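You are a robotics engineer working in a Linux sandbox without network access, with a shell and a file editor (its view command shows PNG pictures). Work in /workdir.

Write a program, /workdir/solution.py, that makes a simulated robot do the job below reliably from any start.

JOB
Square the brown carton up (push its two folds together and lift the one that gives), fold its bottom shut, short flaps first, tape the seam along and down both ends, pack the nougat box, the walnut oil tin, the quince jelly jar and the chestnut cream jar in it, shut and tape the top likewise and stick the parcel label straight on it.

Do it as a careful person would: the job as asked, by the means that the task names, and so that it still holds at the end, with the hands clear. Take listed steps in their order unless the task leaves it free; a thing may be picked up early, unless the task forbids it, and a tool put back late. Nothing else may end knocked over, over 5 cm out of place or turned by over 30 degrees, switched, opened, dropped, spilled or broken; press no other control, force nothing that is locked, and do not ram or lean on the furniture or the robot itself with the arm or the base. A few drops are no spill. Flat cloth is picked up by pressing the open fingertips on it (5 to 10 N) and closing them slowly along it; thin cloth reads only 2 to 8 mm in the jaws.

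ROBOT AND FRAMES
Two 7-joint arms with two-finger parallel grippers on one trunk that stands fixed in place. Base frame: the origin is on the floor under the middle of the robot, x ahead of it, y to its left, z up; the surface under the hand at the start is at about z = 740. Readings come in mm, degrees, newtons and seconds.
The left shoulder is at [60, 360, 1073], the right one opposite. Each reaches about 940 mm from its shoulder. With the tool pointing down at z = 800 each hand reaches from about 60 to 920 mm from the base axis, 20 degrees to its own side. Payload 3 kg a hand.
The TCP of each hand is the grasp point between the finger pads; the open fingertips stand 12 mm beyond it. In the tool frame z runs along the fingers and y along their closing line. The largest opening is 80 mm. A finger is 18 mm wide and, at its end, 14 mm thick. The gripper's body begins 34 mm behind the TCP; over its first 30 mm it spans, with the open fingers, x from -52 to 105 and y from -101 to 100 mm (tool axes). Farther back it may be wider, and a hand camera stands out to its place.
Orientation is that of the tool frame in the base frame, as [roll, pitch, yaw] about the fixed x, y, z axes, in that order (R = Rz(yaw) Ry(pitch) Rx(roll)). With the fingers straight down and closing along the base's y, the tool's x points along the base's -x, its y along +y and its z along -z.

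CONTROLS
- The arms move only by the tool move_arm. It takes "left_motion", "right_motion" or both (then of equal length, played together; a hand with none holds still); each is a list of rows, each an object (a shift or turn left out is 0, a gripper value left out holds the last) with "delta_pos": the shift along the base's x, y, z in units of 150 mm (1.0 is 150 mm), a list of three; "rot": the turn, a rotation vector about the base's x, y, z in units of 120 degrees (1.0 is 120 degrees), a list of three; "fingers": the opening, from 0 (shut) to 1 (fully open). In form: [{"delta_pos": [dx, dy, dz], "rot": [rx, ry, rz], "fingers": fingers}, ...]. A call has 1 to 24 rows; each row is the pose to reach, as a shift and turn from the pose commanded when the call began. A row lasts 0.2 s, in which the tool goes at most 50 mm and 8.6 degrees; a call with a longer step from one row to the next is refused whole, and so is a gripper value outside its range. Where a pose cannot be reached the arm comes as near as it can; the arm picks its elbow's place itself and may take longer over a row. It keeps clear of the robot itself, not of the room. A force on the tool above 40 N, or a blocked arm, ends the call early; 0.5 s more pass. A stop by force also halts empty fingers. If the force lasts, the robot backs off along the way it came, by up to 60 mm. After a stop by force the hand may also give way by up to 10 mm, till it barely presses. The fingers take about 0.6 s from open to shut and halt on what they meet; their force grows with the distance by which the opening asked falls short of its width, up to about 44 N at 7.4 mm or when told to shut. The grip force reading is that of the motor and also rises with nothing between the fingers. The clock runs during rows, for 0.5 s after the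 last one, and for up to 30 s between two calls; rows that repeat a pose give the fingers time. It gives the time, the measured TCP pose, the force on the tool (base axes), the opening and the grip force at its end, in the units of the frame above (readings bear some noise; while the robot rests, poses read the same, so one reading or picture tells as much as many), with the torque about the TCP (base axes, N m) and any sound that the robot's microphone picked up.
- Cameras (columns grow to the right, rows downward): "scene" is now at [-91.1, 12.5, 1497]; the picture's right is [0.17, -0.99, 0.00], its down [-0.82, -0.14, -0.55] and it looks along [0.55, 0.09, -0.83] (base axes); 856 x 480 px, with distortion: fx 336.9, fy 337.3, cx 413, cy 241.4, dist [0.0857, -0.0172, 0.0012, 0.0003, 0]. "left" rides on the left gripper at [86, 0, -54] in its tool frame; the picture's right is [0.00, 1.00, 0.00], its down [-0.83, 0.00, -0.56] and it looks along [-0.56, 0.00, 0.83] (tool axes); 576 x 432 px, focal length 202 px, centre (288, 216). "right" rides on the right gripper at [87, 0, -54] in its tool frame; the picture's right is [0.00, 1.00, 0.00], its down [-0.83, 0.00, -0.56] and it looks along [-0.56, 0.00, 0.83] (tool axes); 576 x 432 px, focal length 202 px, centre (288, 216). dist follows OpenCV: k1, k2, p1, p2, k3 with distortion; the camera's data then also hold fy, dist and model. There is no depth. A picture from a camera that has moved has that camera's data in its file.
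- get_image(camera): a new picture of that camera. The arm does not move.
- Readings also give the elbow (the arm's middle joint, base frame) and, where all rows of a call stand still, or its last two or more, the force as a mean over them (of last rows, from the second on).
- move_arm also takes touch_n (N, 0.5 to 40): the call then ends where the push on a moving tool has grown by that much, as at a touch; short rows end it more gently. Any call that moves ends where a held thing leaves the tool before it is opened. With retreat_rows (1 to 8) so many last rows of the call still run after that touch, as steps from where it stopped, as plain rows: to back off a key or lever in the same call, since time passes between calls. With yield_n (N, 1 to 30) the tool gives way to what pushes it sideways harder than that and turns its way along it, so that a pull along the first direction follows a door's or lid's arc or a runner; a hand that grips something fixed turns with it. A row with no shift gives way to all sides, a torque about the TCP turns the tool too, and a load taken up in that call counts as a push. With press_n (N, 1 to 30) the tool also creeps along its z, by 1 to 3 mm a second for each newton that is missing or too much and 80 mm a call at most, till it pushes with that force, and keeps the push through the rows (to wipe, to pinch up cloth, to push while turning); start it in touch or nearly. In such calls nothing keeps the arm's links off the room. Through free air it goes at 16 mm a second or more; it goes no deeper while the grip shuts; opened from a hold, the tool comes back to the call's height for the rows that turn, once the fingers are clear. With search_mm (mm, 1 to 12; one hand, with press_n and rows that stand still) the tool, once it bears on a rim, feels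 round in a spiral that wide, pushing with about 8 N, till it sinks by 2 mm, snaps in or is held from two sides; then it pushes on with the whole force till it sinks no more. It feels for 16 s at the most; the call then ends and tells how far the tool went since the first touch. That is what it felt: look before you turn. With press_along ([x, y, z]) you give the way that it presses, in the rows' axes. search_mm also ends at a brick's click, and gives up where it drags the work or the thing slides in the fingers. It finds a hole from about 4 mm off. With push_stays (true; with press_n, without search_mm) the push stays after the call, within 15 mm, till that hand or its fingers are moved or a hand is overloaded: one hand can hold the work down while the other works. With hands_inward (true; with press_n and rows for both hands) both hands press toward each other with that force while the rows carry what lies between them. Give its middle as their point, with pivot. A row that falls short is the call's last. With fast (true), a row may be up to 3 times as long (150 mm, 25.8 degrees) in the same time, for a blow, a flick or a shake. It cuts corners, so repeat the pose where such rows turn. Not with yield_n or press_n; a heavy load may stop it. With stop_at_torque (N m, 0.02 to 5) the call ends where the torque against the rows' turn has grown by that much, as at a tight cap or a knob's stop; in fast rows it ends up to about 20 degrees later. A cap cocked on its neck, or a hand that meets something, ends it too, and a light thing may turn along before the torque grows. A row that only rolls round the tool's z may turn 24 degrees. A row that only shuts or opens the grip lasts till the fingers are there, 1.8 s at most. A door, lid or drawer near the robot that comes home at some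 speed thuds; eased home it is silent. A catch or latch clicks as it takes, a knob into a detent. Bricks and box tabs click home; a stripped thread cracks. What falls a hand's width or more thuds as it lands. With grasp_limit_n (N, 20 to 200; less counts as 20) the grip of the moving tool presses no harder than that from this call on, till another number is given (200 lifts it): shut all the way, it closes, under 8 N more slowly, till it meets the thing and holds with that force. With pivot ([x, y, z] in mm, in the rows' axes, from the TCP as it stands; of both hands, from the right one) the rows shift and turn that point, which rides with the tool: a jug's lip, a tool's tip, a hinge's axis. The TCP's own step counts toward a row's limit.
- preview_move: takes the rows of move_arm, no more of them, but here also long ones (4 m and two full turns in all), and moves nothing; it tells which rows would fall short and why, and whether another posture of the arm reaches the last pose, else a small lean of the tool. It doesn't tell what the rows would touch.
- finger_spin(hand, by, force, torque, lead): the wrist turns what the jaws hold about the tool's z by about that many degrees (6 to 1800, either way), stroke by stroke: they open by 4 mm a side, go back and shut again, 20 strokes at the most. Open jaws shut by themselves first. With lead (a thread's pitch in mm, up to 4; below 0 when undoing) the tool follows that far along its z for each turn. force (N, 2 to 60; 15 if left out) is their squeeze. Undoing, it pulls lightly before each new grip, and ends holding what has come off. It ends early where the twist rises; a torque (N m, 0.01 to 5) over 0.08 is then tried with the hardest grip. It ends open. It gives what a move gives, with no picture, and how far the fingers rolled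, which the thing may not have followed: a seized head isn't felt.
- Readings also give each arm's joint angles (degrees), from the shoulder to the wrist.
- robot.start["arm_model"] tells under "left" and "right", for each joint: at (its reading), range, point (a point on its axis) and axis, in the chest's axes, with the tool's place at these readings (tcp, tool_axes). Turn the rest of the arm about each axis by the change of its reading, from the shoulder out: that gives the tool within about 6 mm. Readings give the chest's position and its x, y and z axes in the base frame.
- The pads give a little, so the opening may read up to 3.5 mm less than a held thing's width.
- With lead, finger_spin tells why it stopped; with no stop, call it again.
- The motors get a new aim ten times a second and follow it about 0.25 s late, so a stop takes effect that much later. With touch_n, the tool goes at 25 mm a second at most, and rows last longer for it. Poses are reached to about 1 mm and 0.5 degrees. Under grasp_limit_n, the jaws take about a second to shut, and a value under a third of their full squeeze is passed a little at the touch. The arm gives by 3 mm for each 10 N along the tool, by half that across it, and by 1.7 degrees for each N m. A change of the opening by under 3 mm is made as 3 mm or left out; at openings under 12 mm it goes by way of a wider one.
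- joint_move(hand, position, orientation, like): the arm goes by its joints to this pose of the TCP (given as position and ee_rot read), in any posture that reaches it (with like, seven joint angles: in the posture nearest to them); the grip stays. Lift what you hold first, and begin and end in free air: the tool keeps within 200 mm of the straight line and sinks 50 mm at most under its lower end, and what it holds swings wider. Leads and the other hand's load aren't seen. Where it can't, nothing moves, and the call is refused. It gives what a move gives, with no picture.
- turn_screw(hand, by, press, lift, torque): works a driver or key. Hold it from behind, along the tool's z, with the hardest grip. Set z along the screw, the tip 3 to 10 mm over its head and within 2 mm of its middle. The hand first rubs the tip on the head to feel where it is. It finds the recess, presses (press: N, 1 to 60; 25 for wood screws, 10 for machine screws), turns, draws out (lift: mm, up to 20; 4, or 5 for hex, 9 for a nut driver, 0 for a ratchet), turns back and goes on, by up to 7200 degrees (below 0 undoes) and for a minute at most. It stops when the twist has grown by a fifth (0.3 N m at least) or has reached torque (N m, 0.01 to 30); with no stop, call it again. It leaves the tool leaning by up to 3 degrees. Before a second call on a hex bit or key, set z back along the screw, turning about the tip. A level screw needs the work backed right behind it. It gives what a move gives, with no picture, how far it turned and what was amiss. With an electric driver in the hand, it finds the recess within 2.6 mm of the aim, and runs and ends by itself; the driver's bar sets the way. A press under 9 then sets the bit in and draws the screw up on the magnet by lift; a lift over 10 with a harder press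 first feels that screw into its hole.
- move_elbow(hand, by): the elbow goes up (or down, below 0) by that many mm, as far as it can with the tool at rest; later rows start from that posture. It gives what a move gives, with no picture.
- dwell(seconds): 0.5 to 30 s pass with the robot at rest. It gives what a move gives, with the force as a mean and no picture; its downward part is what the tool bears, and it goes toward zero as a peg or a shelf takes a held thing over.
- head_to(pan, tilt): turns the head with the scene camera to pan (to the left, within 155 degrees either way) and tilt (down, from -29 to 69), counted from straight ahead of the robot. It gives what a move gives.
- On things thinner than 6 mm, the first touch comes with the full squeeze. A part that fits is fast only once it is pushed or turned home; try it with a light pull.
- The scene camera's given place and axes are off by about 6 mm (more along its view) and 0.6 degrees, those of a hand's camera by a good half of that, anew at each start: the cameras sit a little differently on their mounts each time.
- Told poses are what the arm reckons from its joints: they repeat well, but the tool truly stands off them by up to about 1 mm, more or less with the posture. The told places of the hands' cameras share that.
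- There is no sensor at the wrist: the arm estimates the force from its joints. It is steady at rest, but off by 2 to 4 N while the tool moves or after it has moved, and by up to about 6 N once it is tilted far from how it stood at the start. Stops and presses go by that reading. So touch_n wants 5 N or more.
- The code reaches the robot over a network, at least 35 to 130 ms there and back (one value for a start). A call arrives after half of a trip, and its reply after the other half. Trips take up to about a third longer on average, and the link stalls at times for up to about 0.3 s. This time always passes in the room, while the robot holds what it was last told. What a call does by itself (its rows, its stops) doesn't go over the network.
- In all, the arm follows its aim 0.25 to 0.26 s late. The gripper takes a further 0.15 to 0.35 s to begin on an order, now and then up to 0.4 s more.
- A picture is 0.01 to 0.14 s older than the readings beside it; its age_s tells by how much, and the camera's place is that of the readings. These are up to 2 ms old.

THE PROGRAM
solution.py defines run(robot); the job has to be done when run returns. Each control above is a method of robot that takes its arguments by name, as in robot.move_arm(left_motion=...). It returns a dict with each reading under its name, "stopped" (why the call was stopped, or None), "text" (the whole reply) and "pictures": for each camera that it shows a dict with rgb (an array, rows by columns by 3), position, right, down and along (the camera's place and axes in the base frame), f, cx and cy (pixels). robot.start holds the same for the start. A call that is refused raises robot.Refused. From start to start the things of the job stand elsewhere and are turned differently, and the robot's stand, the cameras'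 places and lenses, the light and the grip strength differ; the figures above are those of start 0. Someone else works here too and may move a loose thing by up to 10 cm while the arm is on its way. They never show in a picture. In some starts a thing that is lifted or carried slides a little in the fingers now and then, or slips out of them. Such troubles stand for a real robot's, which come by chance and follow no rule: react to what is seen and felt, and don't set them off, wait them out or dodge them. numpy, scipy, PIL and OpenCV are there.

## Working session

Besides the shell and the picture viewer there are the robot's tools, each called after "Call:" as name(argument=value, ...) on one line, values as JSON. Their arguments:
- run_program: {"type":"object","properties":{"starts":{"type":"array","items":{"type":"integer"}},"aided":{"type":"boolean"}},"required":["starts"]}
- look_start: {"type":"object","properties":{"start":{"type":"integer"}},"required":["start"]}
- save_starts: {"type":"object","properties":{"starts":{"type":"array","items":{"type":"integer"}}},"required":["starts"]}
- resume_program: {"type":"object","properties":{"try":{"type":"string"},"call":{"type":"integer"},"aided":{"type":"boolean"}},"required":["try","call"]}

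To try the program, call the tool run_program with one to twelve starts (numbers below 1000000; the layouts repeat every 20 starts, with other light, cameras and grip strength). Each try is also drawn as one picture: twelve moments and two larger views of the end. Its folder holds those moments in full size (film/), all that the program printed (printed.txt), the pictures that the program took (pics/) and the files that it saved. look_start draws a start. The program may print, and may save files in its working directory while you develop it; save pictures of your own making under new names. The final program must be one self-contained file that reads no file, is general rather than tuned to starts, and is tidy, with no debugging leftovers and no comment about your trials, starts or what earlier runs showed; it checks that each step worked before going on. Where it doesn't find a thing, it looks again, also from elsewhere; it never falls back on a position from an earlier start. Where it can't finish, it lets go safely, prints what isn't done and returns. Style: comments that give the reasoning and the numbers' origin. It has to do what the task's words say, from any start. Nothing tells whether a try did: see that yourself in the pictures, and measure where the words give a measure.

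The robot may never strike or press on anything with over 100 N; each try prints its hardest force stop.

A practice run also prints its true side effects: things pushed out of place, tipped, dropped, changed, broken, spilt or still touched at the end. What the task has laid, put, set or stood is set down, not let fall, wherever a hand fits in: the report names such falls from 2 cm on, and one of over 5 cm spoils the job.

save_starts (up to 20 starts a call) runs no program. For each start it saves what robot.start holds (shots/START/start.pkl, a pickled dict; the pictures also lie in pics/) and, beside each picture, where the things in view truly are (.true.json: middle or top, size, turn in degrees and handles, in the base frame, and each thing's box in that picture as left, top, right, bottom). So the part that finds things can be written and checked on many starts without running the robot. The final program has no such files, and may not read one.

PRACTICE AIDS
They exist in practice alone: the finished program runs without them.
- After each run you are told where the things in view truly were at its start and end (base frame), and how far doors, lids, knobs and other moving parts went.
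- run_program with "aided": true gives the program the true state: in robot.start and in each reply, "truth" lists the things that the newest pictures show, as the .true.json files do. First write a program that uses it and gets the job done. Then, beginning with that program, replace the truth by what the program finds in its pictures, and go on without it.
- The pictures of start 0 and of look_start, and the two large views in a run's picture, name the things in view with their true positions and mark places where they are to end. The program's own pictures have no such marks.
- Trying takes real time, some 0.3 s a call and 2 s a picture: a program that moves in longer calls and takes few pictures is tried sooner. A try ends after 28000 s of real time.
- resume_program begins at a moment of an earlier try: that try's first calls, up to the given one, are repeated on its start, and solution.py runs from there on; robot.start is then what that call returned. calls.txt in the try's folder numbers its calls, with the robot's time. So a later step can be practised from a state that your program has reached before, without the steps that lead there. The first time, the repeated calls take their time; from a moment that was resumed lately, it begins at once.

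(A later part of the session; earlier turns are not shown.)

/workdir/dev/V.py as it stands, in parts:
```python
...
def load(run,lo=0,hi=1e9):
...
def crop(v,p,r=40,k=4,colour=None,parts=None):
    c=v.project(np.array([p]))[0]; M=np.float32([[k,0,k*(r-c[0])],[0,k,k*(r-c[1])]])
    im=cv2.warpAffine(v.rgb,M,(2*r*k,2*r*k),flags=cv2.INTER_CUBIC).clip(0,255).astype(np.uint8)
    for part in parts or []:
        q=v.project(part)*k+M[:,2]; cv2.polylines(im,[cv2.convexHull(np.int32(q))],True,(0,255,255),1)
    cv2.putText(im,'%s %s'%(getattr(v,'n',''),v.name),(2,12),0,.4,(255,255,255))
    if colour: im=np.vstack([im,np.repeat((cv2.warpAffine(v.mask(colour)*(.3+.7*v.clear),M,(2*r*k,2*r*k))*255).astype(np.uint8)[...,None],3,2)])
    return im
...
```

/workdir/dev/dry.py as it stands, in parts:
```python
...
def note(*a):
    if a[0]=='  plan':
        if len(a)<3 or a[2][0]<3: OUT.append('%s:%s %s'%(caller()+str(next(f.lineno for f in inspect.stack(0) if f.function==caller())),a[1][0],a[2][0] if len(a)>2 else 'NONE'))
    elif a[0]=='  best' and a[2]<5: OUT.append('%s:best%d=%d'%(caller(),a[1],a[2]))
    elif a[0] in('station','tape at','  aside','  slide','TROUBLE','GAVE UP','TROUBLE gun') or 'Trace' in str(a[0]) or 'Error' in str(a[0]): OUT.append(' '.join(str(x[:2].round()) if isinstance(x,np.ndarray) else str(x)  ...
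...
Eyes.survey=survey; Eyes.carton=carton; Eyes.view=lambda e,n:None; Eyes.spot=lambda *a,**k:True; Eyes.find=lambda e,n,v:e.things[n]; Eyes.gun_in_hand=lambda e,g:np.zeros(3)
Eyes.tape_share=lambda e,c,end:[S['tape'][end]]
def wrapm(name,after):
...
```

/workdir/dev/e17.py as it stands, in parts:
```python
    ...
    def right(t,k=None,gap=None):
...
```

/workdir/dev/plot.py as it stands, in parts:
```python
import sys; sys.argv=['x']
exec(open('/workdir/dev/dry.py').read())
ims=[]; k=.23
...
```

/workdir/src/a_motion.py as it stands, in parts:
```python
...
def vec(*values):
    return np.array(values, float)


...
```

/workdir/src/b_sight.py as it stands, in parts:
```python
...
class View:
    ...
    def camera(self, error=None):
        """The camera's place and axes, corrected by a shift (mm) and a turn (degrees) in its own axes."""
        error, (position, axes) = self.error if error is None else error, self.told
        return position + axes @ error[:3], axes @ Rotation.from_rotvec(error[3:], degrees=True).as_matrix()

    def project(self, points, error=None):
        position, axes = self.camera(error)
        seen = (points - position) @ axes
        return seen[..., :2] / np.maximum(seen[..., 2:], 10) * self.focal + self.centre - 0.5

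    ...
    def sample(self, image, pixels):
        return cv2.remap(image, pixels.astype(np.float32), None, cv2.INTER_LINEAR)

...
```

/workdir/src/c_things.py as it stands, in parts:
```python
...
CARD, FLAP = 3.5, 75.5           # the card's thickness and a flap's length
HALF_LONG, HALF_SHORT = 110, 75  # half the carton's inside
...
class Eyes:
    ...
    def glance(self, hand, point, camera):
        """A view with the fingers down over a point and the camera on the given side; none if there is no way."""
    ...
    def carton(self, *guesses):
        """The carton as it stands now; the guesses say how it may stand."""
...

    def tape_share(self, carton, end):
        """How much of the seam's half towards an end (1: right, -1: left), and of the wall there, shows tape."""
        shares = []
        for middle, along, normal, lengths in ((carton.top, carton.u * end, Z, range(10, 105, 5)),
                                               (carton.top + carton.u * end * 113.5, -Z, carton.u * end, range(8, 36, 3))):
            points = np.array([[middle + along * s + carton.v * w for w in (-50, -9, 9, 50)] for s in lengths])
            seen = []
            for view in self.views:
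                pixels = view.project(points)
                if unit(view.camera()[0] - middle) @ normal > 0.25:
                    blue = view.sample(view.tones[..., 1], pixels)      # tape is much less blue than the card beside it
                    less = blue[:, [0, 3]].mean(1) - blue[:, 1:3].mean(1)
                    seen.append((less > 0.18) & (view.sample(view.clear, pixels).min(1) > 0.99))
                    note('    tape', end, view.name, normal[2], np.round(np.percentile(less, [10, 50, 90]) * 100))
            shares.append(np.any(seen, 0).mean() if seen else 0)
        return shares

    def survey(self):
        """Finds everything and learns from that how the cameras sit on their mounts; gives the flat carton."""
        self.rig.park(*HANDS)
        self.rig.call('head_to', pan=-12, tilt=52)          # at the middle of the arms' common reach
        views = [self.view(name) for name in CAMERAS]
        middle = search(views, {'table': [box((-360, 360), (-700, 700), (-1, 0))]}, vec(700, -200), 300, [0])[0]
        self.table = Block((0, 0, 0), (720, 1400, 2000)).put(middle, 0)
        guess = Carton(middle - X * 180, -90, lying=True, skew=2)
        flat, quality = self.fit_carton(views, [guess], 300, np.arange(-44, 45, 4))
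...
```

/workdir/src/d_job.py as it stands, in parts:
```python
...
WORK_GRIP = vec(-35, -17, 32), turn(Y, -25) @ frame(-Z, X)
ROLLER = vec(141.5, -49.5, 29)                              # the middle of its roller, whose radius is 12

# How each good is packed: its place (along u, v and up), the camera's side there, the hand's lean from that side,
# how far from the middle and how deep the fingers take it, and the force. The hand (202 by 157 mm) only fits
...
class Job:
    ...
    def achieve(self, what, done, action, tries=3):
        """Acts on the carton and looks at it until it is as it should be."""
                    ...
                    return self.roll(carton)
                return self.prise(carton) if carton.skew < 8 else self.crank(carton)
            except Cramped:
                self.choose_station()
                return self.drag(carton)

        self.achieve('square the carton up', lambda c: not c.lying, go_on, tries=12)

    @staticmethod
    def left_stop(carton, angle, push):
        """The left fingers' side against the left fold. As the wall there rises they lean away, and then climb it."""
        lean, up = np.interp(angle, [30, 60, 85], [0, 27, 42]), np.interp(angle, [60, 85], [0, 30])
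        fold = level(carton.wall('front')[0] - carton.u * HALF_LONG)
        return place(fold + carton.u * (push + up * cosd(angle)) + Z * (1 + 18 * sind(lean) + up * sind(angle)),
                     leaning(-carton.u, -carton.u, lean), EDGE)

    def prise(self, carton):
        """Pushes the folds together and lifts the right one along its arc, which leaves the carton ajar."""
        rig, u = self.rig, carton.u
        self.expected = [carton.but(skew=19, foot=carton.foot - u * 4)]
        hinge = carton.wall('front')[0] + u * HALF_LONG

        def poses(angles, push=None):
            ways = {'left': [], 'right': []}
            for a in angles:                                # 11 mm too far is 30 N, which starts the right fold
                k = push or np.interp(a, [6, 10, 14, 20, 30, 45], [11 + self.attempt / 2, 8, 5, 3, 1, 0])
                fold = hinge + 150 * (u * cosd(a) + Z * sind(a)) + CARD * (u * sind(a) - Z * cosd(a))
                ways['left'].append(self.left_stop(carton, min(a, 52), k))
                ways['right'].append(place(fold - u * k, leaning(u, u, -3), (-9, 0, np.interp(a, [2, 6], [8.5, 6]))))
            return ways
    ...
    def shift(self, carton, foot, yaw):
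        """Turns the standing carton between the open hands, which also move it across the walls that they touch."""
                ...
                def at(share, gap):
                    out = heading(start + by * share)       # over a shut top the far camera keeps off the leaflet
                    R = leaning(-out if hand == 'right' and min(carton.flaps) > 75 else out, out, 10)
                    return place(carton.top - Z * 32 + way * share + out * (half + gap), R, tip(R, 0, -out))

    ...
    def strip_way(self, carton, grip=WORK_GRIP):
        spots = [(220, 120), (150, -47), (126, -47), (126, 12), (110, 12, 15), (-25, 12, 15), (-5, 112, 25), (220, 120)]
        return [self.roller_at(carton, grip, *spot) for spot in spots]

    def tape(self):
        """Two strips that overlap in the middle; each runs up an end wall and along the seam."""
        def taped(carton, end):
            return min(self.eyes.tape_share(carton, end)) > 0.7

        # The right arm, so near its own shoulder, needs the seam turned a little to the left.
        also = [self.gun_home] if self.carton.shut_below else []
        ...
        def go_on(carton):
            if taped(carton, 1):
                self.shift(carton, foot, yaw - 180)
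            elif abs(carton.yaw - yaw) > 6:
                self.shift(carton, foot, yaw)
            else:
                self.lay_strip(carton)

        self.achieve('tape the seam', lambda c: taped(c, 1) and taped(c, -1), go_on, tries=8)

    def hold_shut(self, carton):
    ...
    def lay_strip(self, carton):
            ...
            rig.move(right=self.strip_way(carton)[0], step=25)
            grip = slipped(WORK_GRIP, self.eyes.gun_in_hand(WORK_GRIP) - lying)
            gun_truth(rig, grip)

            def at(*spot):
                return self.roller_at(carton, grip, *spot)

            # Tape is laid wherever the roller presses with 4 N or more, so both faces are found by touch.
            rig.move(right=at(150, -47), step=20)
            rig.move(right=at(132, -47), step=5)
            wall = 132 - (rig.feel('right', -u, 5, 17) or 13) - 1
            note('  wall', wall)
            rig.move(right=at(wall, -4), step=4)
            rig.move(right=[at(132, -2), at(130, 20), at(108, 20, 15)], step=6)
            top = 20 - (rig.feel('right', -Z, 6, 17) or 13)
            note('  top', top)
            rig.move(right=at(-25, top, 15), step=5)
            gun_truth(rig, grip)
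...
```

View /workdir/runs/083_start6/film.png

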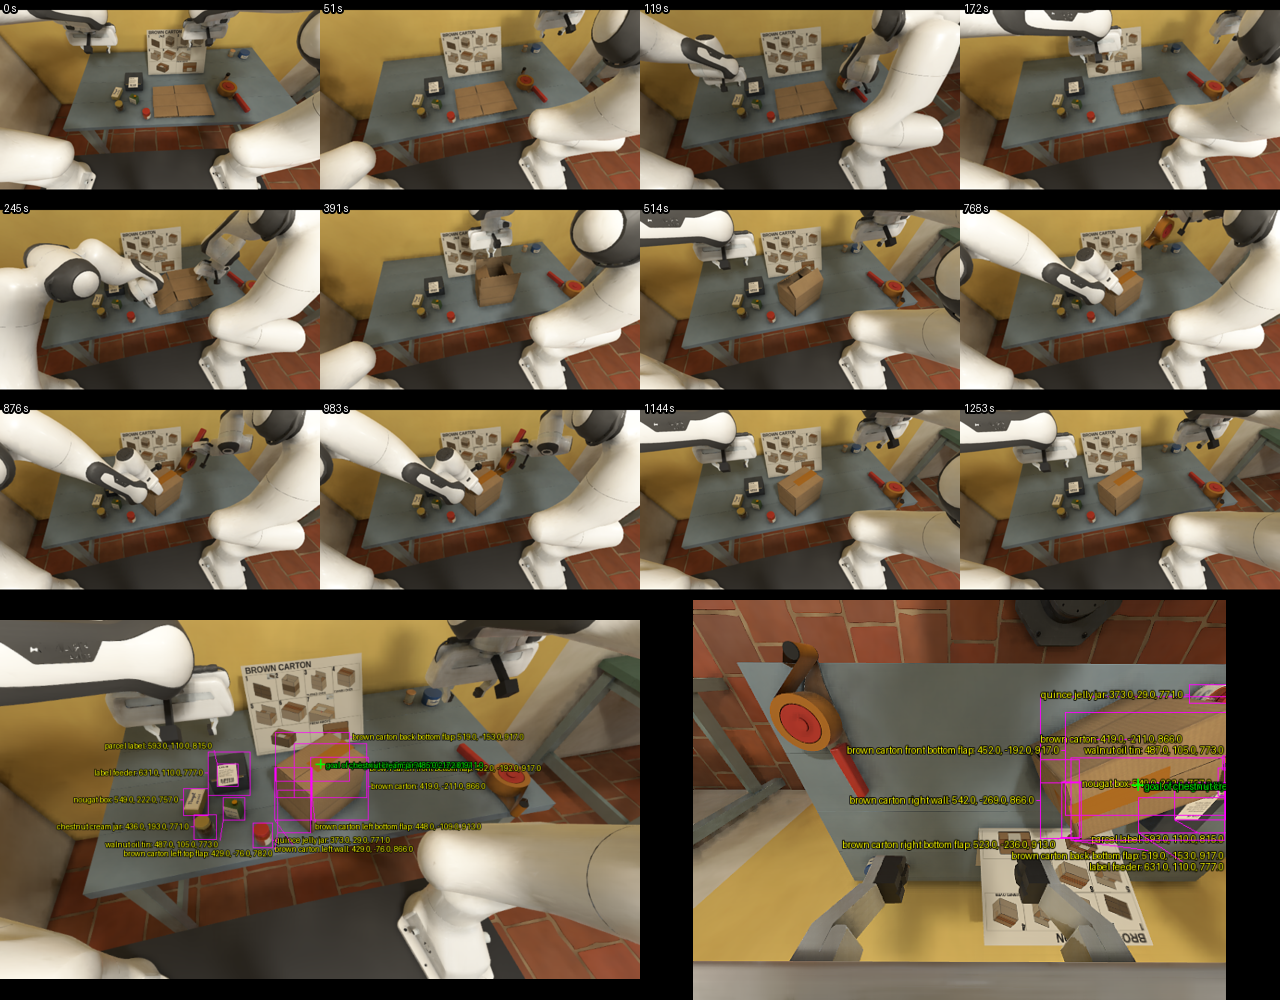

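```bash
cd /workdir && cat > /tmp/t.py <<'E'
exec(open('/workdir/dev/V.py').read())
V=load('083',320,330)
print([(v.n,v.name) for v in V])
V2=load('082',0,76)
print([(v.n,v.name) for v in V2])
ims=[]
for v in V2:
    p=vec(834,-200,873); pos,ax=v.camera(); d=(p-pos)@ax
    print(v.n,v.name,d.round(), v.project(np.array([p])).round())
E
python3 /tmp/t.py; ls v | head -50
```

```text
[(322, 'scene'), (324, 'left'), (326, 'right')]
a.jpg
a.png
all.jpg
all0.jpg
all1.jpg
b.jpg
c.jpgTraceback (most recent call last):
  File "/tmp/t.py", line 4, in <module>
    V2=load('082',0,76)
  File "<string>", line 15, in load
AssertionError: (74, '/workdir/runs/082_start6/pics/092_scene.png')
```

```bash
cd /workdir && ls runs/082*/pics | head -60 | tr '\n' ' '; python3 - <<'E'
from PIL import Image
import glob
f=sorted(glob.glob('/workdir/runs/083*/pics/*right.png'))
print(f[:12])
E
```

```text
000_left.json 000_left.png 000_right.json 000_right.png 000_scene.json 000_scene.png 010_scene.json 010_scene.png 012_left.json 012_left.png 014_right.json 014_right.png 019_right.json 019_right.png 025_right.json 025_right.png 031_right.json 031_right.png 037_right.json 037_right.png 045_left.json 045_left.png 051_left.json 051_left.png 057_left.json 057_left.png 063_left.json 063_left.png 069_left.json 069_left.png 075_right.json 075_right.png 090_right.json 090_right.png 092_scene.json 092_scene.png 114_scene.json 114_scene.png 116_left.json 116_left.png 118_right.json 118_right.png 139_scene.json 139_scene.png 141_left.json 141_left.png 143_right.json 143_right.png 171_scene.json 171_scene.png 173_left.json 173_left.png 175_right.json 175_right.png 193_scene.json 193_scene.png 195_left.json 195_left.png 197_right.json 197_right.png ['/workdir/runs/083_start6/pics/271_right.png', '/workdir/runs/083_start6/pics/280_right.png',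 '/workdir/runs/083_start6/pics/301_right.png', '/workdir/runs/083_start6/pics/311_right.png', '/workdir/runs/083_start6/pics/316_right.png', '/workdir/runs/083_start6/pics/323_right.png', '/workdir/runs/083_start6/pics/368_right.png', '/workdir/runs/083_start6/pics/377_right.png', '/workdir/runs/083_start6/pics/381_right.png', '/workdir/runs/083_start6/pics/389_right.png', '/workdir/runs/083_start6/pics/429_right.png', '/workdir/runs/083_start6/pics/438_right.png']
```

```bash
cd /workdir && python3 - <<'E'
from PIL import Image
a=Image.open('runs/082_start6/pics/019_right.png').convert('RGB'); b=Image.open('runs/083_start6/pics/368_right.png').convert('RGB'); c=Image.open('runs/083_start6/pics/323_right.png').convert('RGB'); d=Image.open('runs/083_start6/pics/316_right.png').convert('RGB')
im=Image.new('RGB',(1152,864)); im.paste(a.rotate(180),(0,0)); im.paste(b.rotate(180),(576,0)); im.paste(c,(0,432)); im.paste(d,(576,432)); im.save('v/a.jpg',quality=90)
E
```

```text
(no output)
```

View /workdir/v/a.jpg

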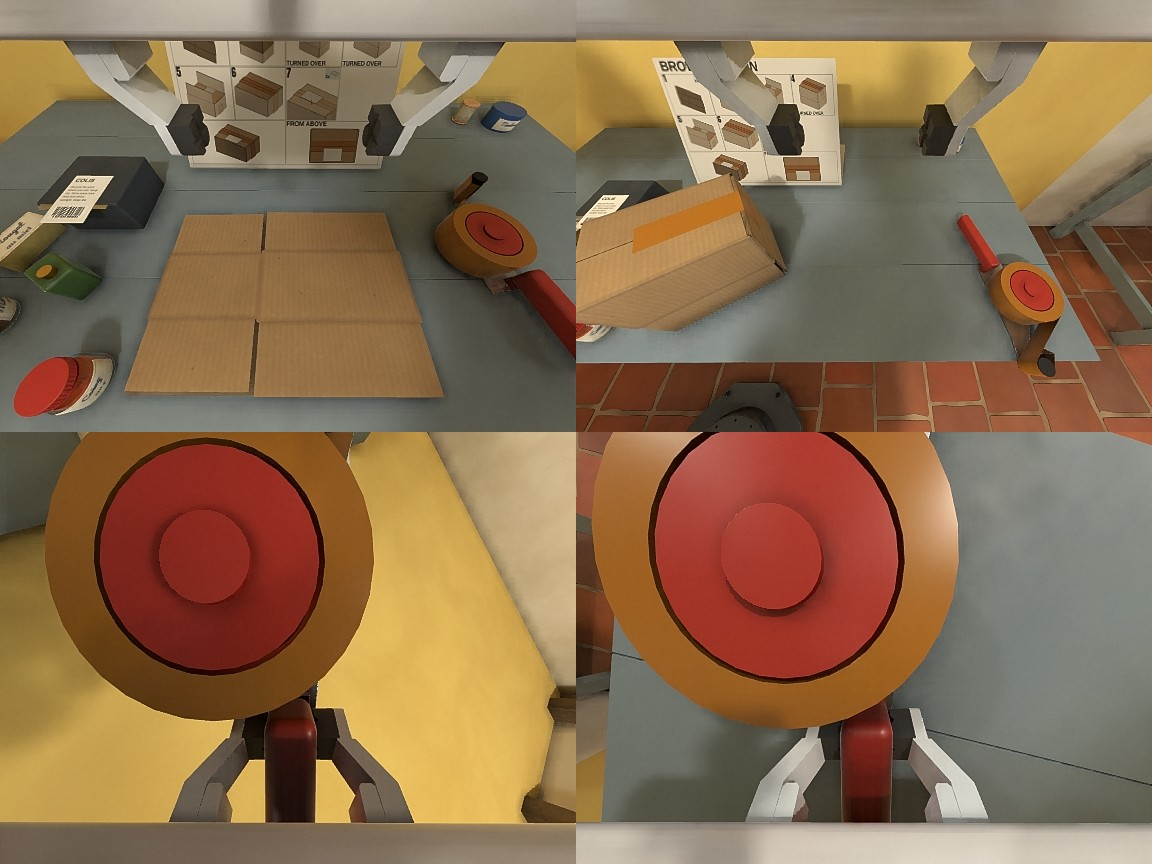

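```bash
cd /workdir && python3 - <<'E'
import glob,json,numpy as np
out=[]
for f in glob.glob('runs/*/pics/*.json'):
    if 'true' in f or 'scene' in f: continue
    d=json.load(open(f))
    try: p=np.array(d['position']); a=np.array(d['along'])
    except Exception as e: continue
    if a[0]>0.75 and p[0]>480: out.append((round(p[0]),p.round(),a.round(2),f))
for o in sorted(out,key=lambda o:-o[0])[:12]: print(o)
E
```

```text
(570, array([ 570., -488., 1121.]), array([0.9 , 0.42, 0.12]), 'runs/083_start6/pics/697_right.json')
(569, array([ 569., -488., 1119.]), array([0.9 , 0.41, 0.14]), 'runs/083_start6/pics/633_right.json')
(568, array([ 568., -488., 1120.]), array([0.9 , 0.42, 0.13]), 'runs/083_start6/pics/511_right.json')
(568, array([ 568., -488., 1120.]), array([0.9 , 0.41, 0.13]), 'runs/083_start6/pics/450_right.json')
(568, array([ 568., -488., 1120.]), array([0.9 , 0.41, 0.13]), 'runs/083_start6/pics/572_right.json')
(567, array([ 567., -487., 1120.]), array([0.9 , 0.41, 0.12]), 'runs/083_start6/pics/389_right.json')
(567, array([ 567., -488., 1120.]), array([0.9 , 0.42, 0.13]), 'runs/083_start6/pics/323_right.json')
(561, array([561., -60., 929.]), array([ 0.95, -0.  , -0.31]), 'runs/003_start0/pics/006_right.json')
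(560, array([ 560., -219.,  928.]), array([ 0.95, -0.  , -0.31]), 'runs/003_start0/pics/010_right.json')
(536, array([ 536., -493., 1006.]), array([0.94, 0.31, 0.13]), 'runs/071_start6/pics/594_right.json')
(500, array([ 500., -140.,  979.]), array([ 0.87, -0.01, -0.5 ]), 'runs/003_start0/pics/002_right.json')
```

```bash
cd /workdir && python3 - <<'E'
from PIL import Image
a=Image.open('runs/003_start0/pics/006_right.png').convert('RGB'); b=Image.open('runs/003_start0/pics/010_right.png').convert('RGB')
im=Image.new('RGB',(1500,760))
for k,x in enumerate((a,b)): im.paste(x.crop((100,0,475,380)).resize((750,760),Image.LANCZOS),(750*k,0))
im.save('v/a.jpg',quality=90)
E
```

```text
(no output)
```

View /workdir/v/a.jpg

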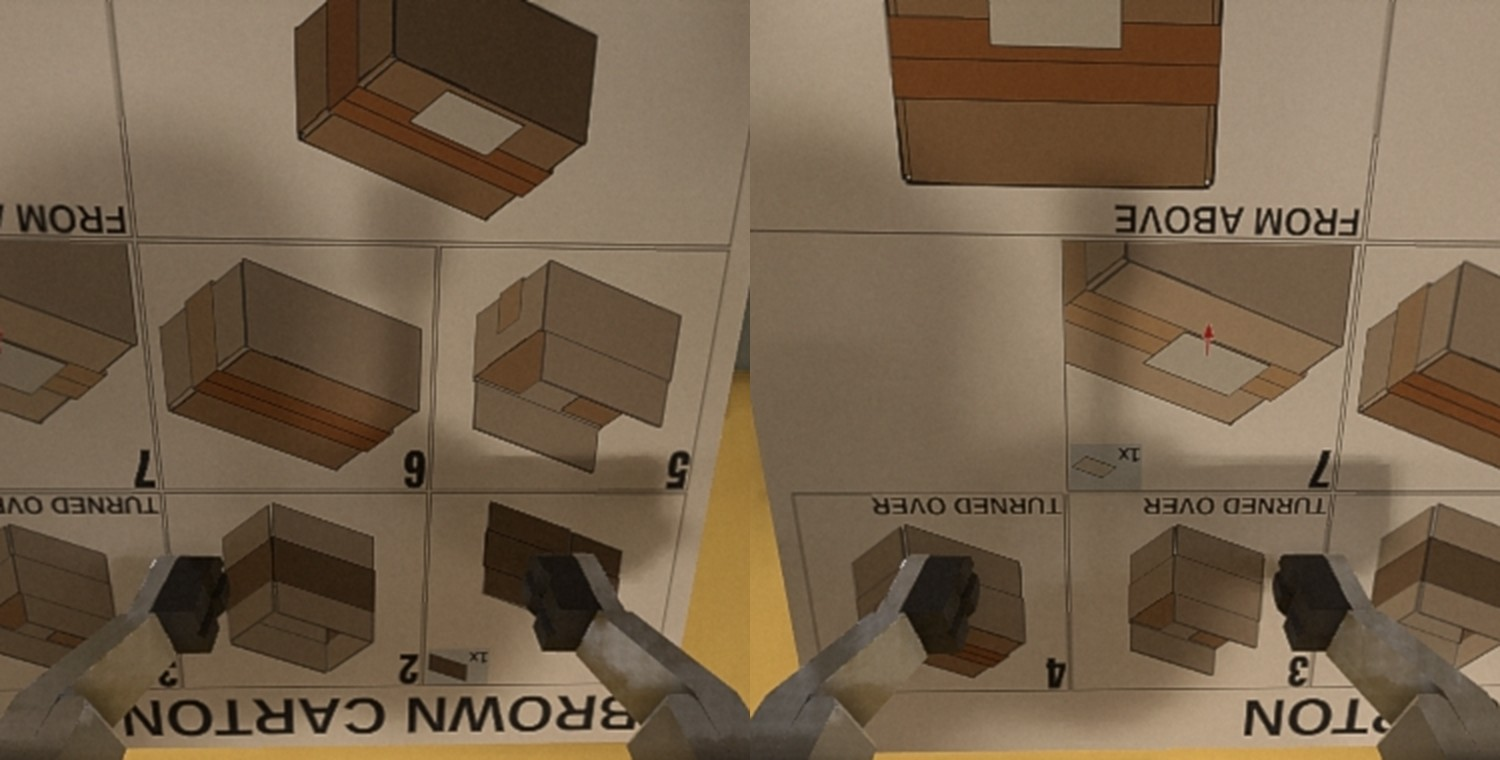

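```bash
cd /workdir && python3 - <<'E'
s=open('src/c_things.py').read()
a=s.index("    def tape_share(self"); b=s.index("    def survey(self)")
s=s[:a]+'''    @staticmethod
    def taped(views, start, end, across):
        """True if tape shows along a line on the carton: it is much less blue than the card beside it."""
        points = np.linspace(start, end, 15)[:, None] + np.outer((-50, -9, 9, 50), across)
        seen = np.zeros(len(points), bool)
        for view in views:
            pixels = view.project(points)
            blue = view.sample(view.tones[..., 1], pixels)
            less = blue[:, [0, 3]].mean(1) - blue[:, 1:3].mean(1)
            seen |= (less > 0.25) & (view.sample(view.clear, pixels).min(1) > 0.99)
            note('    tape', view.name, np.round(np.percentile(less, [0, 20, 50, 100]) * 100), view.sample(view.clear, pixels).min(1).mean().round(1))
        return seen.mean() > 0.75

'''+s[b:]
open('src/c_things.py','w').write(s)
s=open('src/d_job.py').read()
s=s.replace('''        def taped(carton, end):
            return min(self.eyes.tape_share(carton, end)) > 0.7

''','')
s=s.replace('''            if taped(carton, 1):
                self.shift(carton, foot, yaw - 180)
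            elif abs(carton.yaw - yaw) > 6:
                self.shift(carton, foot, yaw)
            else:
                self.lay_strip(carton)

        self.achieve('tape the seam', lambda c: taped(c, 1) and taped(c, -1), go_on, tries=8)
''','''            top, u, v = carton.top, carton.u, carton.v
            if strips and not self.eyes.taped(self.eyes.views, top - u * 45, top - u * 105, v):
                return self.shift(carton, foot, yaw - 180)
            if abs(carton.yaw - yaw) > 6:
                return self.shift(carton, foot, yaw)
            self.lay_strip(carton)
            edge = top + u * (HALF_LONG + CARD)
            views = self.eyes.glance('right', edge + u * 60 + Z * 95, u)
            if self.eyes.taped(views, top, edge - u * 8, v) and self.eyes.taped(views, edge - Z * 8, edge - Z * 42, v):
                strips.append(carton)

        strips = []
        self.achieve('tape the seam', lambda c: len(strips) == 2, go_on, tries=7)
''')
s=s.replace("spots = [(220, 120), (150, -47), (126, -47),","spots = [(220, 120), (150, -TAB), (126, -TAB),")
s=s.replace("at(150, -47), step=20","at(150, -TAB), step=20").replace("at(132, -47), step=5","at(132, -TAB), step=5")
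s=s.replace("""whose radius is 12
""","""whose radius is 12
TAB = 54                                                    # the leaflet shows the tape half way down the end walls
""")
open('src/d_job.py','w').write(s)
s=open('dev/dry.py').read()
s=s.replace("Eyes.tape_share=lambda e,c,end:[S['tape'][end]]","Eyes.taped=lambda e,views,*a:S['tape'][-1] if views is e.views else len(views)>0 or OUT.append('no glance at tab')")
open('dev/dry.py','w').write(s)
E
dev/dd 6 0; dev/rs 082 3
```

```text
6 (38s): station [ 510. -270.] table; gun [ 470. -770.] -165; tape at [ 510. -170.] -60; gun [ 514. -526.] 10 | HITS {}
0 (43s): station [ 460. -270.] table; gun [ 550. -750.] -165; tape at [ 460. -170.] -60; stow:best0=0;   aside nougat box; TROUBLE stick the label on left out of reach in [('move', 299), ('rise', 342), ('park', 443)] [-101.    8.  154.  149.   -7.   10.   90.]; GAVE UP could not stick the label on | HITS {}
082_start6 call 233
```

Call:
resume_program(try="082_start6", call=233, aided=true)

```text
start 6: the program ran to its end; ended at 2057 s after 873 calls; force stops 2, the hardest at 62 N; side effects: none; picture: runs/084_start6/film.png
truly, at the start (base frame, mm): brown carton middle [485.0, -125.0, 742.0], turned -90.0 degrees; nougat box middle [549.0, 222.0, 757.0], turned -14.0 degrees; brown carton inside top [440.0, -125.0, 818.0], turned -90.0 degrees; walnut oil tin middle [487.0, 105.0, 773.0], turned -118.0 degrees; quince jelly jar middle [373.0, 29.0, 771.0], turned -16.0 degrees; chestnut cream jar middle [436.0, 193.0, 771.0], turned 61.0 degrees; parcel label middle [593.0, 110.0, 815.0], turned -90.0 degrees; brown carton back top flap middle [574.0, -275.0, 751.0], turned to 0.0 degrees (shut 90.0, open 0.0); brown carton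 back wall middle [485.0, -275.0, 751.0], turned to 178.0 degrees (shut 90.0, open 0.0); label feeder middle [631.0, 110.0, 777.0], turned -90.0 degrees; leaflet middle [834.0, -200.0, 873.0], turned -90.0 degrees; brown carton front top flap middle [574.0, -125.0, 742.0], turned to 0.0 degrees (shut 90.0, open 0.0); brown carton left top flap middle [570.0, -90.0, 748.0], turned to 0.0 degrees (shut 90.0, open 0.0); brown carton back bottom flap middle [396.0, -275.0, 751.0], turned to 0.0 degrees (shut 90.0, open 0.0); brown carton left wall middle [485.0, -90.0, 748.0], turned to 2.0 degrees (shut 90.0, open 0.0); red tape gun middle [514.0, -526.0, 769.0], turned 10.0 degrees
truly, at the end (base frame, mm): brown carton middle [545.0, -138.0, 792.0], turned -59.0 degrees; parcel label middle [446.0, -193.0, 845.0], turned -149.0 degrees; red tape gun middle [514.0, -525.0, 769.0], turned 10.0 degrees
truly, parts that move: brown carton back top flap turns from 90 (shut) to 0 (open) degrees: 0 at the start, -107.2 to 90 on the way, 90 at the end; brown carton back wall turns from 90 (shut) to 0 (open) degrees: 178 at the start, 89.9 to 178 on the way, 90.2 at the end; brown carton front top flap turns from 90 (shut) to 0 (open) degrees: 0 at the start, -100.5 to 89.8 on the way, 89.7 at the end; brown carton left top flap turns from 90 (shut) to 0 (open) degrees: 0 at the start, 0 to 109.6 on the way, 89.7 at the end; brown carton back bottom flap turns from 90 (shut) to 0 (open) degrees: 0 at the start, 0 to 90 on the way, 90 at the end; brown carton left wall turns from 90 (shut) to 0 (open) degrees: 2 at the start, 2 to 90.1 on the way, 89.8 at the end; brown carton right bottom flap turns from 90 (shut) to 0 (open) degrees: 87 at the start, 86.8 to 89.7 on the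 way, 89.7 at the end; brown carton right wall turns from 90 (shut) to 0 (open) degrees: 90.1 at the start, 89.8 to 90.1 on the way, 89.8 at the end
While trying to tape the seam: stopped in row 4 (left hand): the force on the tool passed its limit at 45 N (the readings are from after the stop); the commanded pose is now the measured one
While trying to bend the long flaps: right hand out of reach, approached as far as the arm can: row 3 (row 3: the arm would meet the robot's body; short by 6.0 mm and 0.0 degrees)
While trying to tape the seam: stopped in row 4 (right hand): the force on the tool passed its limit at 62 N (the readings are from after the stop); the commanded pose is now the measured one
```

```bash
cd /workdir; dev/show 084 | cut -c1-190
```

```text
## runs/084_start6
  carton [ 498.9 -273.6 -98.8 90.5 49.9 90.8 46.1 87.8] 0.91 0.91 ERR [1.9 0.9] 0.2 0.4 [0.6 3.8 1.9 1.1]
== 3 tape the bottom #242 8s
tape at [ 498.9 -170. 740. ] -60
ACT tape the seam go_on #243
  carton [ 483.5 -172.1 -60. 90.2 46.6 92.6 44.3 87.8] 0.85 0.85 ERR [ 1. -0.1] 0.0 0.1 [-0.5 5.8 0.5 1.3]
     #262 (90.1, [416.0, -210.0, 866.0], -60.0, 90) f47 r87 b44 l86 / f1 r0 b1 l-0 L [ 0. 2. -3.] R [-0. 0. 1.]
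ACT tape the seam go_on #262
    hold #267 (89.9, [417.0, -210.0, 866.0], -60.0, 90) f87 r90 b87 l90 / f1 r0 b2 l-0 L [-1. 3. 14.] R [-0. 1. 1.]
  took tape gun 22.1 [1. 0. 2.]
  hub [1.7 4. 1.7] 0.59
  hub [ 1.3 3.5 -3.3] 0.48
    gun in hand: centre err [ 0.3 0.2 -0.6] roller side err 0.0 [ 0. -1. -4.]
  wall 118
  top 8.0
    gun in hand: centre err [ 1. -0.3 -0.6] roller side err 1.5 [2. 0. 5.]
  #309 heard: snap
    tape right [35. 37. 41. 47.] 1.0
    tape right [39. 40. 41. 43.] 1.0
  carton [ 484.7 -171.3 -59.9 90.1 87.1 91.3 87. 90. ] 0.85 0.82 ERR [ 1. -0.] 0.1 0.2 [-2.8 1.6 -3. 0.3]
     #332 (89.9, [417.0, -210.0, 866.0], -60.0, 90) f90 r90 b90 l90 / f1 r0 b2 l-0 L [-0. 1. -1.] R [-1. 1. 1.]
ACT tape the seam go_on #332
    tape scene [-2. -2. -1. 1.] 1.0
    tape left [-1. -1. -1. 1.] 1.0
    tape right [-1. -1. -0. 19.] 0.9
  #345 STOP row 4 (left hand): the force on the tool passed its limit at 45 N (the readings are from after the stop); the commanded pose is now the mea
TROUBLE tape the seam row 4 (left hand): the force on the tool passed its limit at 45 N 
  carton [ 443.6 -143.8 -89.2 86.4 -15.1 82.9 74.1 44. ] 0.67 0.26 ERR [-12.7 16.5] 19.8 -3.5 [-105. -6.8 -15.9 -45.7]
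  carton [ 457.1 -160. -108.2 89.7 89.9 85.5 89.3 83.2] 0.82 0.89 ERR [0.8 0.3] 0.8 -0.2 [ 0. -4.2 -0.7 -6.5]
     #367 (89.9, [383.0, -136.0, 866.0], -109.0, 90) f90 r90 b90 l90 / f-1 r0 b2 l-0 L [-1. 2. -0.] R [-0. 1. 1.]
ACT tape the seam go_on #367
    tape scene [-2. -2. -1. -0.] 1.0
    tape left [-1. -1. -0. 0.] 1.0
    tape right [-5. -1. -1. 0.] 1.0
  carton [ 480.3 -193.2 -59.9 90. 92.4 92.4 92.1 81.4] 0.86 0.82 ERR [1. 0.3] 0.1 0.1 [ 2.4 2.7 2.2 -8.3]
     #393 (89.9, [546.0, -155.0, 866.0], 120.0, 90) f90 r90 b90 l90 / f-1 r0 b1 l-0 L [-1. -0. -2.] R [-1. 1. 0.]
ACT tape the seam go_on #393
    tape scene [68. 68. 69. 72.] 1.0
    tape left [57. 58. 59. 61.] 1.0
    tape right [50. 52. 53. 75.] 0.9
    hold #399 (89.9, [546.0, -155.0, 866.0], 120.0, 90) f90 r90 b90 l90 / f-1 r0 b1 l-0 L [-0. 3. 12.] R [-2. -0. 1.]
  took tape gun 22.1 [ 1. -0. 2.]
  hub [1.9 3.9 1.5] 0.58
  hub [ 1.9 4.6 -3.2] 0.41
    gun in hand: centre err [ 1.1 0.1 -0.4] roller side err -0.9 [ 0. -0. -1.]
  wall 120.5
  top 8.0
    gun in hand: centre err [ 0.3 0.4 -0.7] roller side err -1.3 [-0. 0. 5.]
  #437 heard: snap
    tape right [35. 38. 41. 44.] 1.0
    tape right [40. 41. 43. 45.] 1.0
  carton [ 480.6 -194. -59.8 90. 87.4 90.7 87.1 90. ] 0.87 0.79 ERR [ 1.4 -0.3] 0.2 0.2 [-2.6 1. -2.8 0.3]
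     #460 (89.8, [546.0, -155.0, 866.0], 120.0, 90) f90 r90 b90 l90 / f-1 r0 b1 l-0 L [-0. -1. -0.] R [-1. -0. 1.]
== 4 turn the carton over #460 411s
station [ 500. -270. 740.] table [ 665. -195. 740.]
ACT turn the carton over go_on #460
  carton [ 530.8 -269.4 -89.7 90. 87.6 90.2 87.7 90. ] 0.81 0.82 ERR [1.5 0.4] 0.3 0.2 [-2.4 0.5 -2.2 0.3]
     #477 (89.8, [606.0, -269.0, 866.0], 90.0, 90) f90 r90 b90 l90 / f-1 r0 b1 l-0 L [ 0. -1. -0.] R [1. 1. 2.]
ACT turn the carton over go_on #477
  best 1 6
    roll 1 #480 (89.8, [606.0, -269.0, 866.0], 90.0, 90) f90 r90 b90 l90 / f-1 r0 b1 l-0 L [-0. 1. -0.] R [0. 1. 2.]
    roll 2 #481 (89.8, [606.0, -269.0, 866.0], 90.0, 90) f90 r90 b90 l90 / f-1 r0 b1 l-0 L [ 2. 3. -0.] R [1. 2. 2.]
    roll 4 #482 (89.8, [607.0, -269.0, 871.0], 90.0, 90) f90 r90 b90 l90 / f-1 r0 b1 l-0 L [ 1. 10. -2.] R [ 1. -8. -0.]
    roll 13 #484 (89.8, [499.0, -271.0, 748.0], 90.0, 2) f90 r90 b90 l90 / f-1 r0 b1 l-0 L [ 1. 10. -0.] R [ 1. -9. 0.]
    roll 14 #485 (89.8, [499.0, -271.0, 743.0], 90.0, 1) f90 r90 b90 l90 / f-1 r0 b1 l-0 L [ 0. 12. 3.] R [ -1. -11. 1.]
    roll 15 #486 (89.8, [501.0, -270.0, 742.0], 91.0, 0) f90 r90 b90 l90 / f-1 r0 b1 l-0 L [ 3. -1. 0.] R [0. 1. 1.]
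  carton [ 501.7 -270.1 -89.5 90.4 2.1 1.4 -2.1 0.6] 0.95 0.93 ERR [ 0.7 -0.1] -0.5 0.6 [-87.8 1.4 -2.7 0.6]
     #496 (89.8, [501.0, -270.0, 742.0], 91.0, 0) f90 r90 b90 l90 / f-1 r0 b1 l-0 L [ 0. 0. -1.] R [-1. 1. 1.]
ACT turn the carton over go_on #496
  best 2 7
    roll 1 #499 (89.8, [501.0, -270.0, 742.0], 91.0, 0) f90 r90 b90 l90 / f0 r0 b1 l-0 L [ 1. 0. -1.] R [-1. -0. 3.]
    roll 2 #500 (89.8, [501.0, -270.0, 742.0], 91.0, 0) f90 r90 b90 l90 / f0 r0 b1 l-0 L [ 3. 3. -1.] R [-0. -0. 1.]
    roll 4 #501 (89.8, [501.0, -271.0, 746.0], 90.0, 0) f90 r90 b90 l90 / f0 r0 b1 l-0 L [ 0. 11. -3.] R [ 0. -9. 0.]
    roll 13 #502 (89.8, [423.0, -270.0, 800.0], 90.0, 91) f90 r90 b90 l90 / f0 r0 b1 l-0 L [ 0. 10. -1.] R [ -1. -10. 0.]
    roll 14 #503 (89.8, [423.0, -270.0, 795.0], 90.0, 91) f90 r90 b90 l90 / f0 r0 b1 l-0 L [ 0. 12. -1.] R [ 0. -10. -0.]
    roll 15 #504 (89.8, [423.0, -271.0, 793.0], 90.0, 90) f90 r90 b90 l90 / f0 r0 b1 l-0 L [ 3. -1. -0.] R [-0. 2. -0.]
  carton [ 501.9 -270. -89.6 90.2 -0.8 0.9 1. -0.6] 0.85 0.94 ERR [1.9 0.5] 0.4 0.4 [-0.8 0.9 0.4 -0.6]
     #514 (89.8, [423.0, -271.0, 793.0], 90.0, 90) f90 r90 b90 l90 / f0 r0 b1 l-0 L [ 1. 0. -0.] R [-0. 1. -1.]
== 5 pack the goods #514 498s
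ACT bend the long flaps bend #514
  best 1 9
    bent #528 (89.8, [425.0, -273.0, 793.0], 91.0, 90) f90 r90 b90 l90 / f0 r-0 b-107 l-0 L [ 1. -0. 6.] R [ 2. 1. 10.]
    bent #532 (89.8, [423.0, -272.0, 792.0], 90.0, 90) f90 r90 b90 l90 / f-100 r-0 b-54 l-0 L [1. 1. 4.] R [-3. -2. 11.]
  carton [ 500.8 -270.4 -89.7 90.4 -50.6 0.9 -53.1 -1.6] 0.86 0.9 ERR [1.3 0.4] 0.3 0.6 [-0.7 0.9 0.5 -1.4]
     #546 (89.8, [423.0, -271.0, 793.0], 90.0, 90) f90 r90 b90 l90 / f-50 r-0 b-54 l-0 L [ 2. 0. -1.] R [-0. -0. 2.]
ACT pack the nougat box <lambda> #546
  best 0 0
  aside nougat box
  best 0 0
  slide [-10.5 28.4 0. ]
  MOVED #560 nougat box [549.0, 222.0, 757.0] [539.0, 249.0, 757.0]
  carton [ 500.9 -270.3 -89.7 90.3 -50.5 1. -52.8 -1.5] 0.86 0.9 ERR [1.4 0.5] 0.3 0.5 [-0.6 1. 0.8 -1.3]
     #570 (89.8, [423.0, -271.0, 793.0], 90.0, 90) f90 r90 b90 l90 / f-50 r-0 b-54 l-0 L [ 0. 1. -1.] R [-0. 0. 1.]
ACT pack the nougat box <lambda> #570
  took nougat box 43.0 [-1. 1. 0.]
  carried nougat box [-0. 2. -1.] [745.0, 779.0]
    packed nougat box [ 0.6 -29.9 21. ] -180.0 0 [743.0, 778.0]
  carton [ 500.8 -270.4 -89.7 90.5 -51.1 1. -52.6 -1.2] 0.85 0.91 ERR [1.3 0.3] 0.3 0.7 [-1.3 1. 1. -1. ]
     #595 (89.8, [423.0, -271.0, 792.0], 90.0, 90) f90 r90 b90 l90 / f-50 r-0 b-54 l-0 L [-1. -1. -1.] R [-1. -0. 3.]
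ACT pack the walnut oil tin <lambda> #595
  took walnut oil tin 52.0 [ 1. 0. -1.]
  carried walnut oil tin [ 1. 2. -2.] [745.0, 812.0]
    packed walnut oil tin [-0.2 45.2 37. ] -90.0 0 [743.0, 810.0]
  carton [ 500.8 -270.5 -89.7 90.3 -50.7 0.9 -52.8 -1.5] 0.83 0.9 ERR [1.3 0.3] 0.3 0.5 [-0.9 0.9 0.9 -1.3]
     #620 (89.8, [423.0, -271.0, 793.0], 90.0, 90) f90 r90 b90 l90 / f-50 r-0 b-54 l-0 L [ 0. -0. 0.] R [ 0. -0. 2.]
ACT pack the quince jelly jar <lambda> #620
  best 6 11
  took quince jelly jar 43.5 [-0. 0. -1.]
  carried quince jelly jar [ 2. -4. 11.] [755.0, 818.0]
    packed quince jelly jar [-52.4 1.5 38. ] -106.0 0 [747.0, 809.0]
  carton [ 500.8 -270.5 -89.7 90.4 -50.6 0.7 -53.2 -1.5] 0.82 0.91 ERR [ 1.3 -0. ] 0.3 0.6 [-0.7 0.7 0.5 -1.3]
     #644 (89.8, [423.0, -271.0, 793.0], 90.0, 90) f90 r90 b90 l90 / f-50 r-0 b-54 l-0 L [-0. 1. -3.] R [-0. 1. 1.]
ACT pack the chestnut cream jar <lambda> #644
  best 9 22
  took chestnut cream jar 43.2 [ 1. -0. 2.]
  carried chestnut cream jar [-2. 8. 18.] [752.0, 814.0]
    packed chestnut cream jar [51.5 1.9 38. ] 31.0 0 [747.0, 809.0]
  carton [ 500.9 -270.3 -89.7 90.4 -50.8 1.3 -53.7 -1.2] 0.82 0.9 ERR [1.4 0.2] 0.3 0.6 [-0.9 1.3 0. -1. ]
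     #669 (89.8, [423.0, -271.0, 793.0], 90.0, 90) f90 r90 b90 l90 / f-50 r-0 b-54 l-0 L [ 1. 3. -2.] R [-0. 3. 1.]
ACT bend the long flaps bend #669
  best 1 6
    bent #684 (89.8, [422.0, -271.0, 792.0], 90.0, 90) f90 r90 b90 l90 / f-50 r0 b8 l-0 L [0. 3. 6.] R [2. 1. 0.]
TROUBLE bend the long flaps right hand out of reach, approached as far as the arm can: row 3 (row 3: the arm would meet the robot's body; short by 6.0 mm and 0.0 degrees)
  carton [ 500.3 -270.1 -89.9 90.4 -50.6 1.3 -26.6 -1. ] 0.76 0.91 ERR [1.3 0.4] 0.1 0.6 [-0.7 1.3 0.1 -1.1]
     #701 (89.8, [422.0, -271.0, 793.0], 90.0, 90) f90 r90 b90 l90 / f-50 r0 b-27 l-0 L [ 1. 1. -2.] R [-0. 0. 1.]
ACT bend the long flaps bend #701
  best 2 19
    bent #715 (89.8, [423.0, -270.0, 793.0], 90.0, 90) f90 r90 b90 l90 / f8 r0 b-27 l0 L [-3. 2. -2.] R [-1. 1. 11.]
  carton [ 500.7 -269.4 -90.1 90.1 -13.5 1. -26.3 -0.5] 0.77 0.91 ERR [1.2 0.9] -0.1 0.3 [-0.5 0.8 0.4 -0.6]
     #729 (89.8, [423.0, -270.0, 792.0], 90.0, 90) f90 r90 b90 l90 / f-13 r0 b-27 l0 L [ 2. -0. -3.] R [-2. 1. 1.]
== 6 fold the top #729 892s
ACT fold the short flaps fold_short #729
  edge 3.0
    short #743 (89.8, [423.0, -270.0, 792.0], 90.0, 90) f90 r90 b90 l90 / f-13 r0 b-27 l56 L [ 3. 0. -1.] R [-0. -1. 1.]
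  edge 3.0
    short #754 (89.8, [423.0, -270.0, 792.0], 90.0, 90) f90 r90 b90 l90 / f-13 r56 b-27 l56 L [-1. 2. -2.] R [-1. -0. 0.]
  carton [ 500.8 -269.6 -90.2 90.1 -13.7 69. -25.7 66.7] 0.79 0.89 ERR [1.3 0.7] -0.2 0.3 [-0.7 12.9 1. 10.5]
     #763 (89.8, [423.0, -270.0, 792.0], 90.0, 90) f90 r90 b90 l90 / f-13 r56 b-27 l56 L [ 0. 1. -2.] R [-2. 1. 1.]
ACT fold the long flaps fold_long #763
    held #768 (89.8, [423.0, -271.0, 792.0], 90.0, 90) f90 r90 b90 l90 / f-13 r88 b-27 l88 L [-0. -0. -2.] R [-0. 1. 4.]
    shut #781 (89.8, [423.0, -271.0, 792.0], 89.0, 90) f90 r90 b90 l90 / f88 r90 b89 l90 L [2. 1. 2.] R [-1. 0. 6.]
  carton [ 500.6 -270.4 -90.9 90.2 44. 88.3 37.6 91.1] 0.86 0.94 ERR [1.4 0.6] 0.1 0.4 [0.4 1.8 1.4 4.9]
     #793 (89.8, [422.0, -270.0, 792.0], 89.0, 90) f90 r90 b90 l90 / f44 r86 b36 l86 L [ 0. -0. 1.] R [-0. 1. 2.]
== 7 tape the top #793 1031s
tape at [ 500.6 -170. 740. ] -60
ACT tape the seam go_on #794
  carton [ 483.5 -172.7 -60.7 90.2 40.9 90.7 37.5 91.4] 0.85 0.92 ERR [0.8 1. ] 0.3 0.4 [0.2 4.5 1.3 5.6]
     #813 (89.8, [416.0, -212.0, 792.0], 119.0, 90) f90 r90 b90 l90 / f41 r86 b36 l86 L [ 2. -0. -2.] R [0. 2. 2.]
ACT tape the seam go_on #813
    hold #818 (89.8, [416.0, -211.0, 792.0], 119.0, 90) f90 r90 b90 l90 / f88 r90 b88 l90 L [ 1. 2. 13.] R [-1. -0. 1.]
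  took tape gun 22.1 [1. 0. 2.]
  hub [1.9 3.9 1.8] 0.59
  hub [ 2.4 1.9 -3.6] 0.53
    gun in hand: centre err [ 0.7 -0. -2.4] roller side err -0.2 [ 0. 0. -3.]
  MOVED #836 red tape gun [618.0, -408.0, 880.0] [609.0, -393.0, 880.0]
  wall 116.0
  #847 heard: snap, rip, rip
  top 9.5
    gun in hand: centre err [ 2. -0.1 -1.9] roller side err 1.0 [ 0. -0. 4.]
  #858 heard: snap
    tape right [36. 38. 41. 46.] 1.0
    tape right [29. 30. 31. 33.] 1.0
  carton [ 483.3 -173.1 -61. 90.7 88.9 92.5 90.4 88. ] 0.91 0.89 ERR [0.8 0.4] -0.0 0.9 [-0.9 2.8 0.4 -1.7]
     #882 (89.8, [416.0, -211.0, 792.0], 119.0, 90) f90 r90 b90 l90 / f90 r90 b90 l90 L [ 1. -1. -2.] R [-0. -0. 1.]
ACT tape the seam go_on #882
    tape scene [-2. -1. -1. -0.] 1.0
    tape left [-1. -1. -0. 1.] 1.0
    tape right [-1. -1. -0. 1.] 1.0
  #895 STOP row 4 (right hand): the force on the tool passed its limit at 62 N (the readings are from after the stop); the commanded pose is now the me
TROUBLE tape the seam row 4 (right hand): the force on the tool passed its limit at 62 N 
  carton [ 515. -181.9 -104.9 90.2 91.2 91.3 91.4 85.7] 0.61 0.9 ERR [1. 0.9] 0.1 0.4 [ 1.4 1.6 1.4 -4. ]
     #909 (89.8, [440.0, -163.0, 792.0], 75.0, 90) f90 r90 b90 l90 / f90 r90 b90 l90 L [-1. -0. -1.] R [1. 1. 3.]
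ACT tape the seam go_on #909
    tape scene [-2. -2. -1. 0.] 1.0
    tape left [-1. -1. -1. -0.] 1.0
    tape right [-1. -1. -0. 7.] 1.0
  carton [ 479.9 -177. -58.8 90.6 92.1 92.1 91.6 89.5] 0.9 0.94 ERR [0.9 0.7] 0.2 0.8 [ 2.1 2.4 1.9 -0.2]
     #944 (89.8, [544.0, -138.0, 792.0], -59.0, 90) f90 r90 b90 l90 / f90 r90 b90 l90 L [-2. -1. -3.] R [0. 1. 1.]
ACT tape the seam go_on #944
    tape scene [67. 68. 69. 73.] 1.0
    tape left [57. 58. 59. 63.] 1.0
    tape right [53. 53. 54. 64.] 1.0
    hold #950 (89.8, [544.0, -138.0, 792.0], -59.0, 90) f90 r90 b90 l90 / f90 r90 b90 l90 L [1. 2. 9.] R [-1. 0. -0.]
  took tape gun 22.1 [-1. 0. 2.]
  hub [1.7 3.7 1.8] 0.59
  hub [ 2.1 0.6 -4.7] 0.46
    gun in hand: centre err [ 1. -0.2 -3.1] roller side err 0.4 [ 0. 0. -2.]
  MOVED #968 red tape gun [624.0, -407.0, 879.0] [614.0, -392.0, 880.0]
  wall 120.5
  #976 heard: snap, rip, rip
  top 9.5
    gun in hand: centre err [ 2. -0.4 -2.5] roller side err 2.3 [1. 0. 4.]
  #987 heard: snap
    tape right [34. 37. 38. 44.] 1.0
    tape right [29. 31. 32. 33.] 1.0
  carton [ 479.6 -176.9 -58.8 90.3 85.7 91. 86. 83.8] 0.91 0.92 ERR [0.4 0.8] 0.2 0.5 [-4.3 1.3 -3.7 -5.9]
     #1011 (89.8, [545.0, -138.0, 792.0], -59.0, 90) f90 r90 b90 l90 / f90 r90 b90 l90 L [ 0. 0. -3.] R [1. 0. 1.]
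== 8 stick the label on #1011 1473s
  label [-61.6 -51.6 0. ] -6.000000000000007 0.06
ACT stick the label on stick_label #1011
    label pinched [590.0, 110.0, 832.0] -90.0 36 [815.0, 850.0] [3. 2. 2.]
    label drawn [496.0, 110.0, 836.0] -90.0 42 [806.0, 865.0] [ 3. 2. -2.]
  refused
  refused
  refused
  refused
    label laid [451.0, -201.0, 871.0] -149.0 34 [845.0, 897.0] [-1. 1. -0.]
    label dabbed [446.0, -193.0, 845.0] -149.0 0 [845.0, 845.0] [ 0. 0. -0.]
  carton [ 479.6 -177.3 -58.9 90.5 86.1 92.4 85.6 83.2] 0.82 0.91 ERR [0.3 0.5] 0.1 0.7 [-3.9 2.7 -4.1 -6.5]
     #1081 (89.8, [545.0, -138.0, 792.0], -59.0, 90) f90 r90 b90 l90 / f90 r90 b90 l90 L [ 1. 2. -1.] R [0. 0. 1.]
  label [ -3.9 -37.4 0. ] 0.0 0.85
  took tape gun 22.1 [0. 1. 1.]
DONE #1102 1594s 2057.4
```

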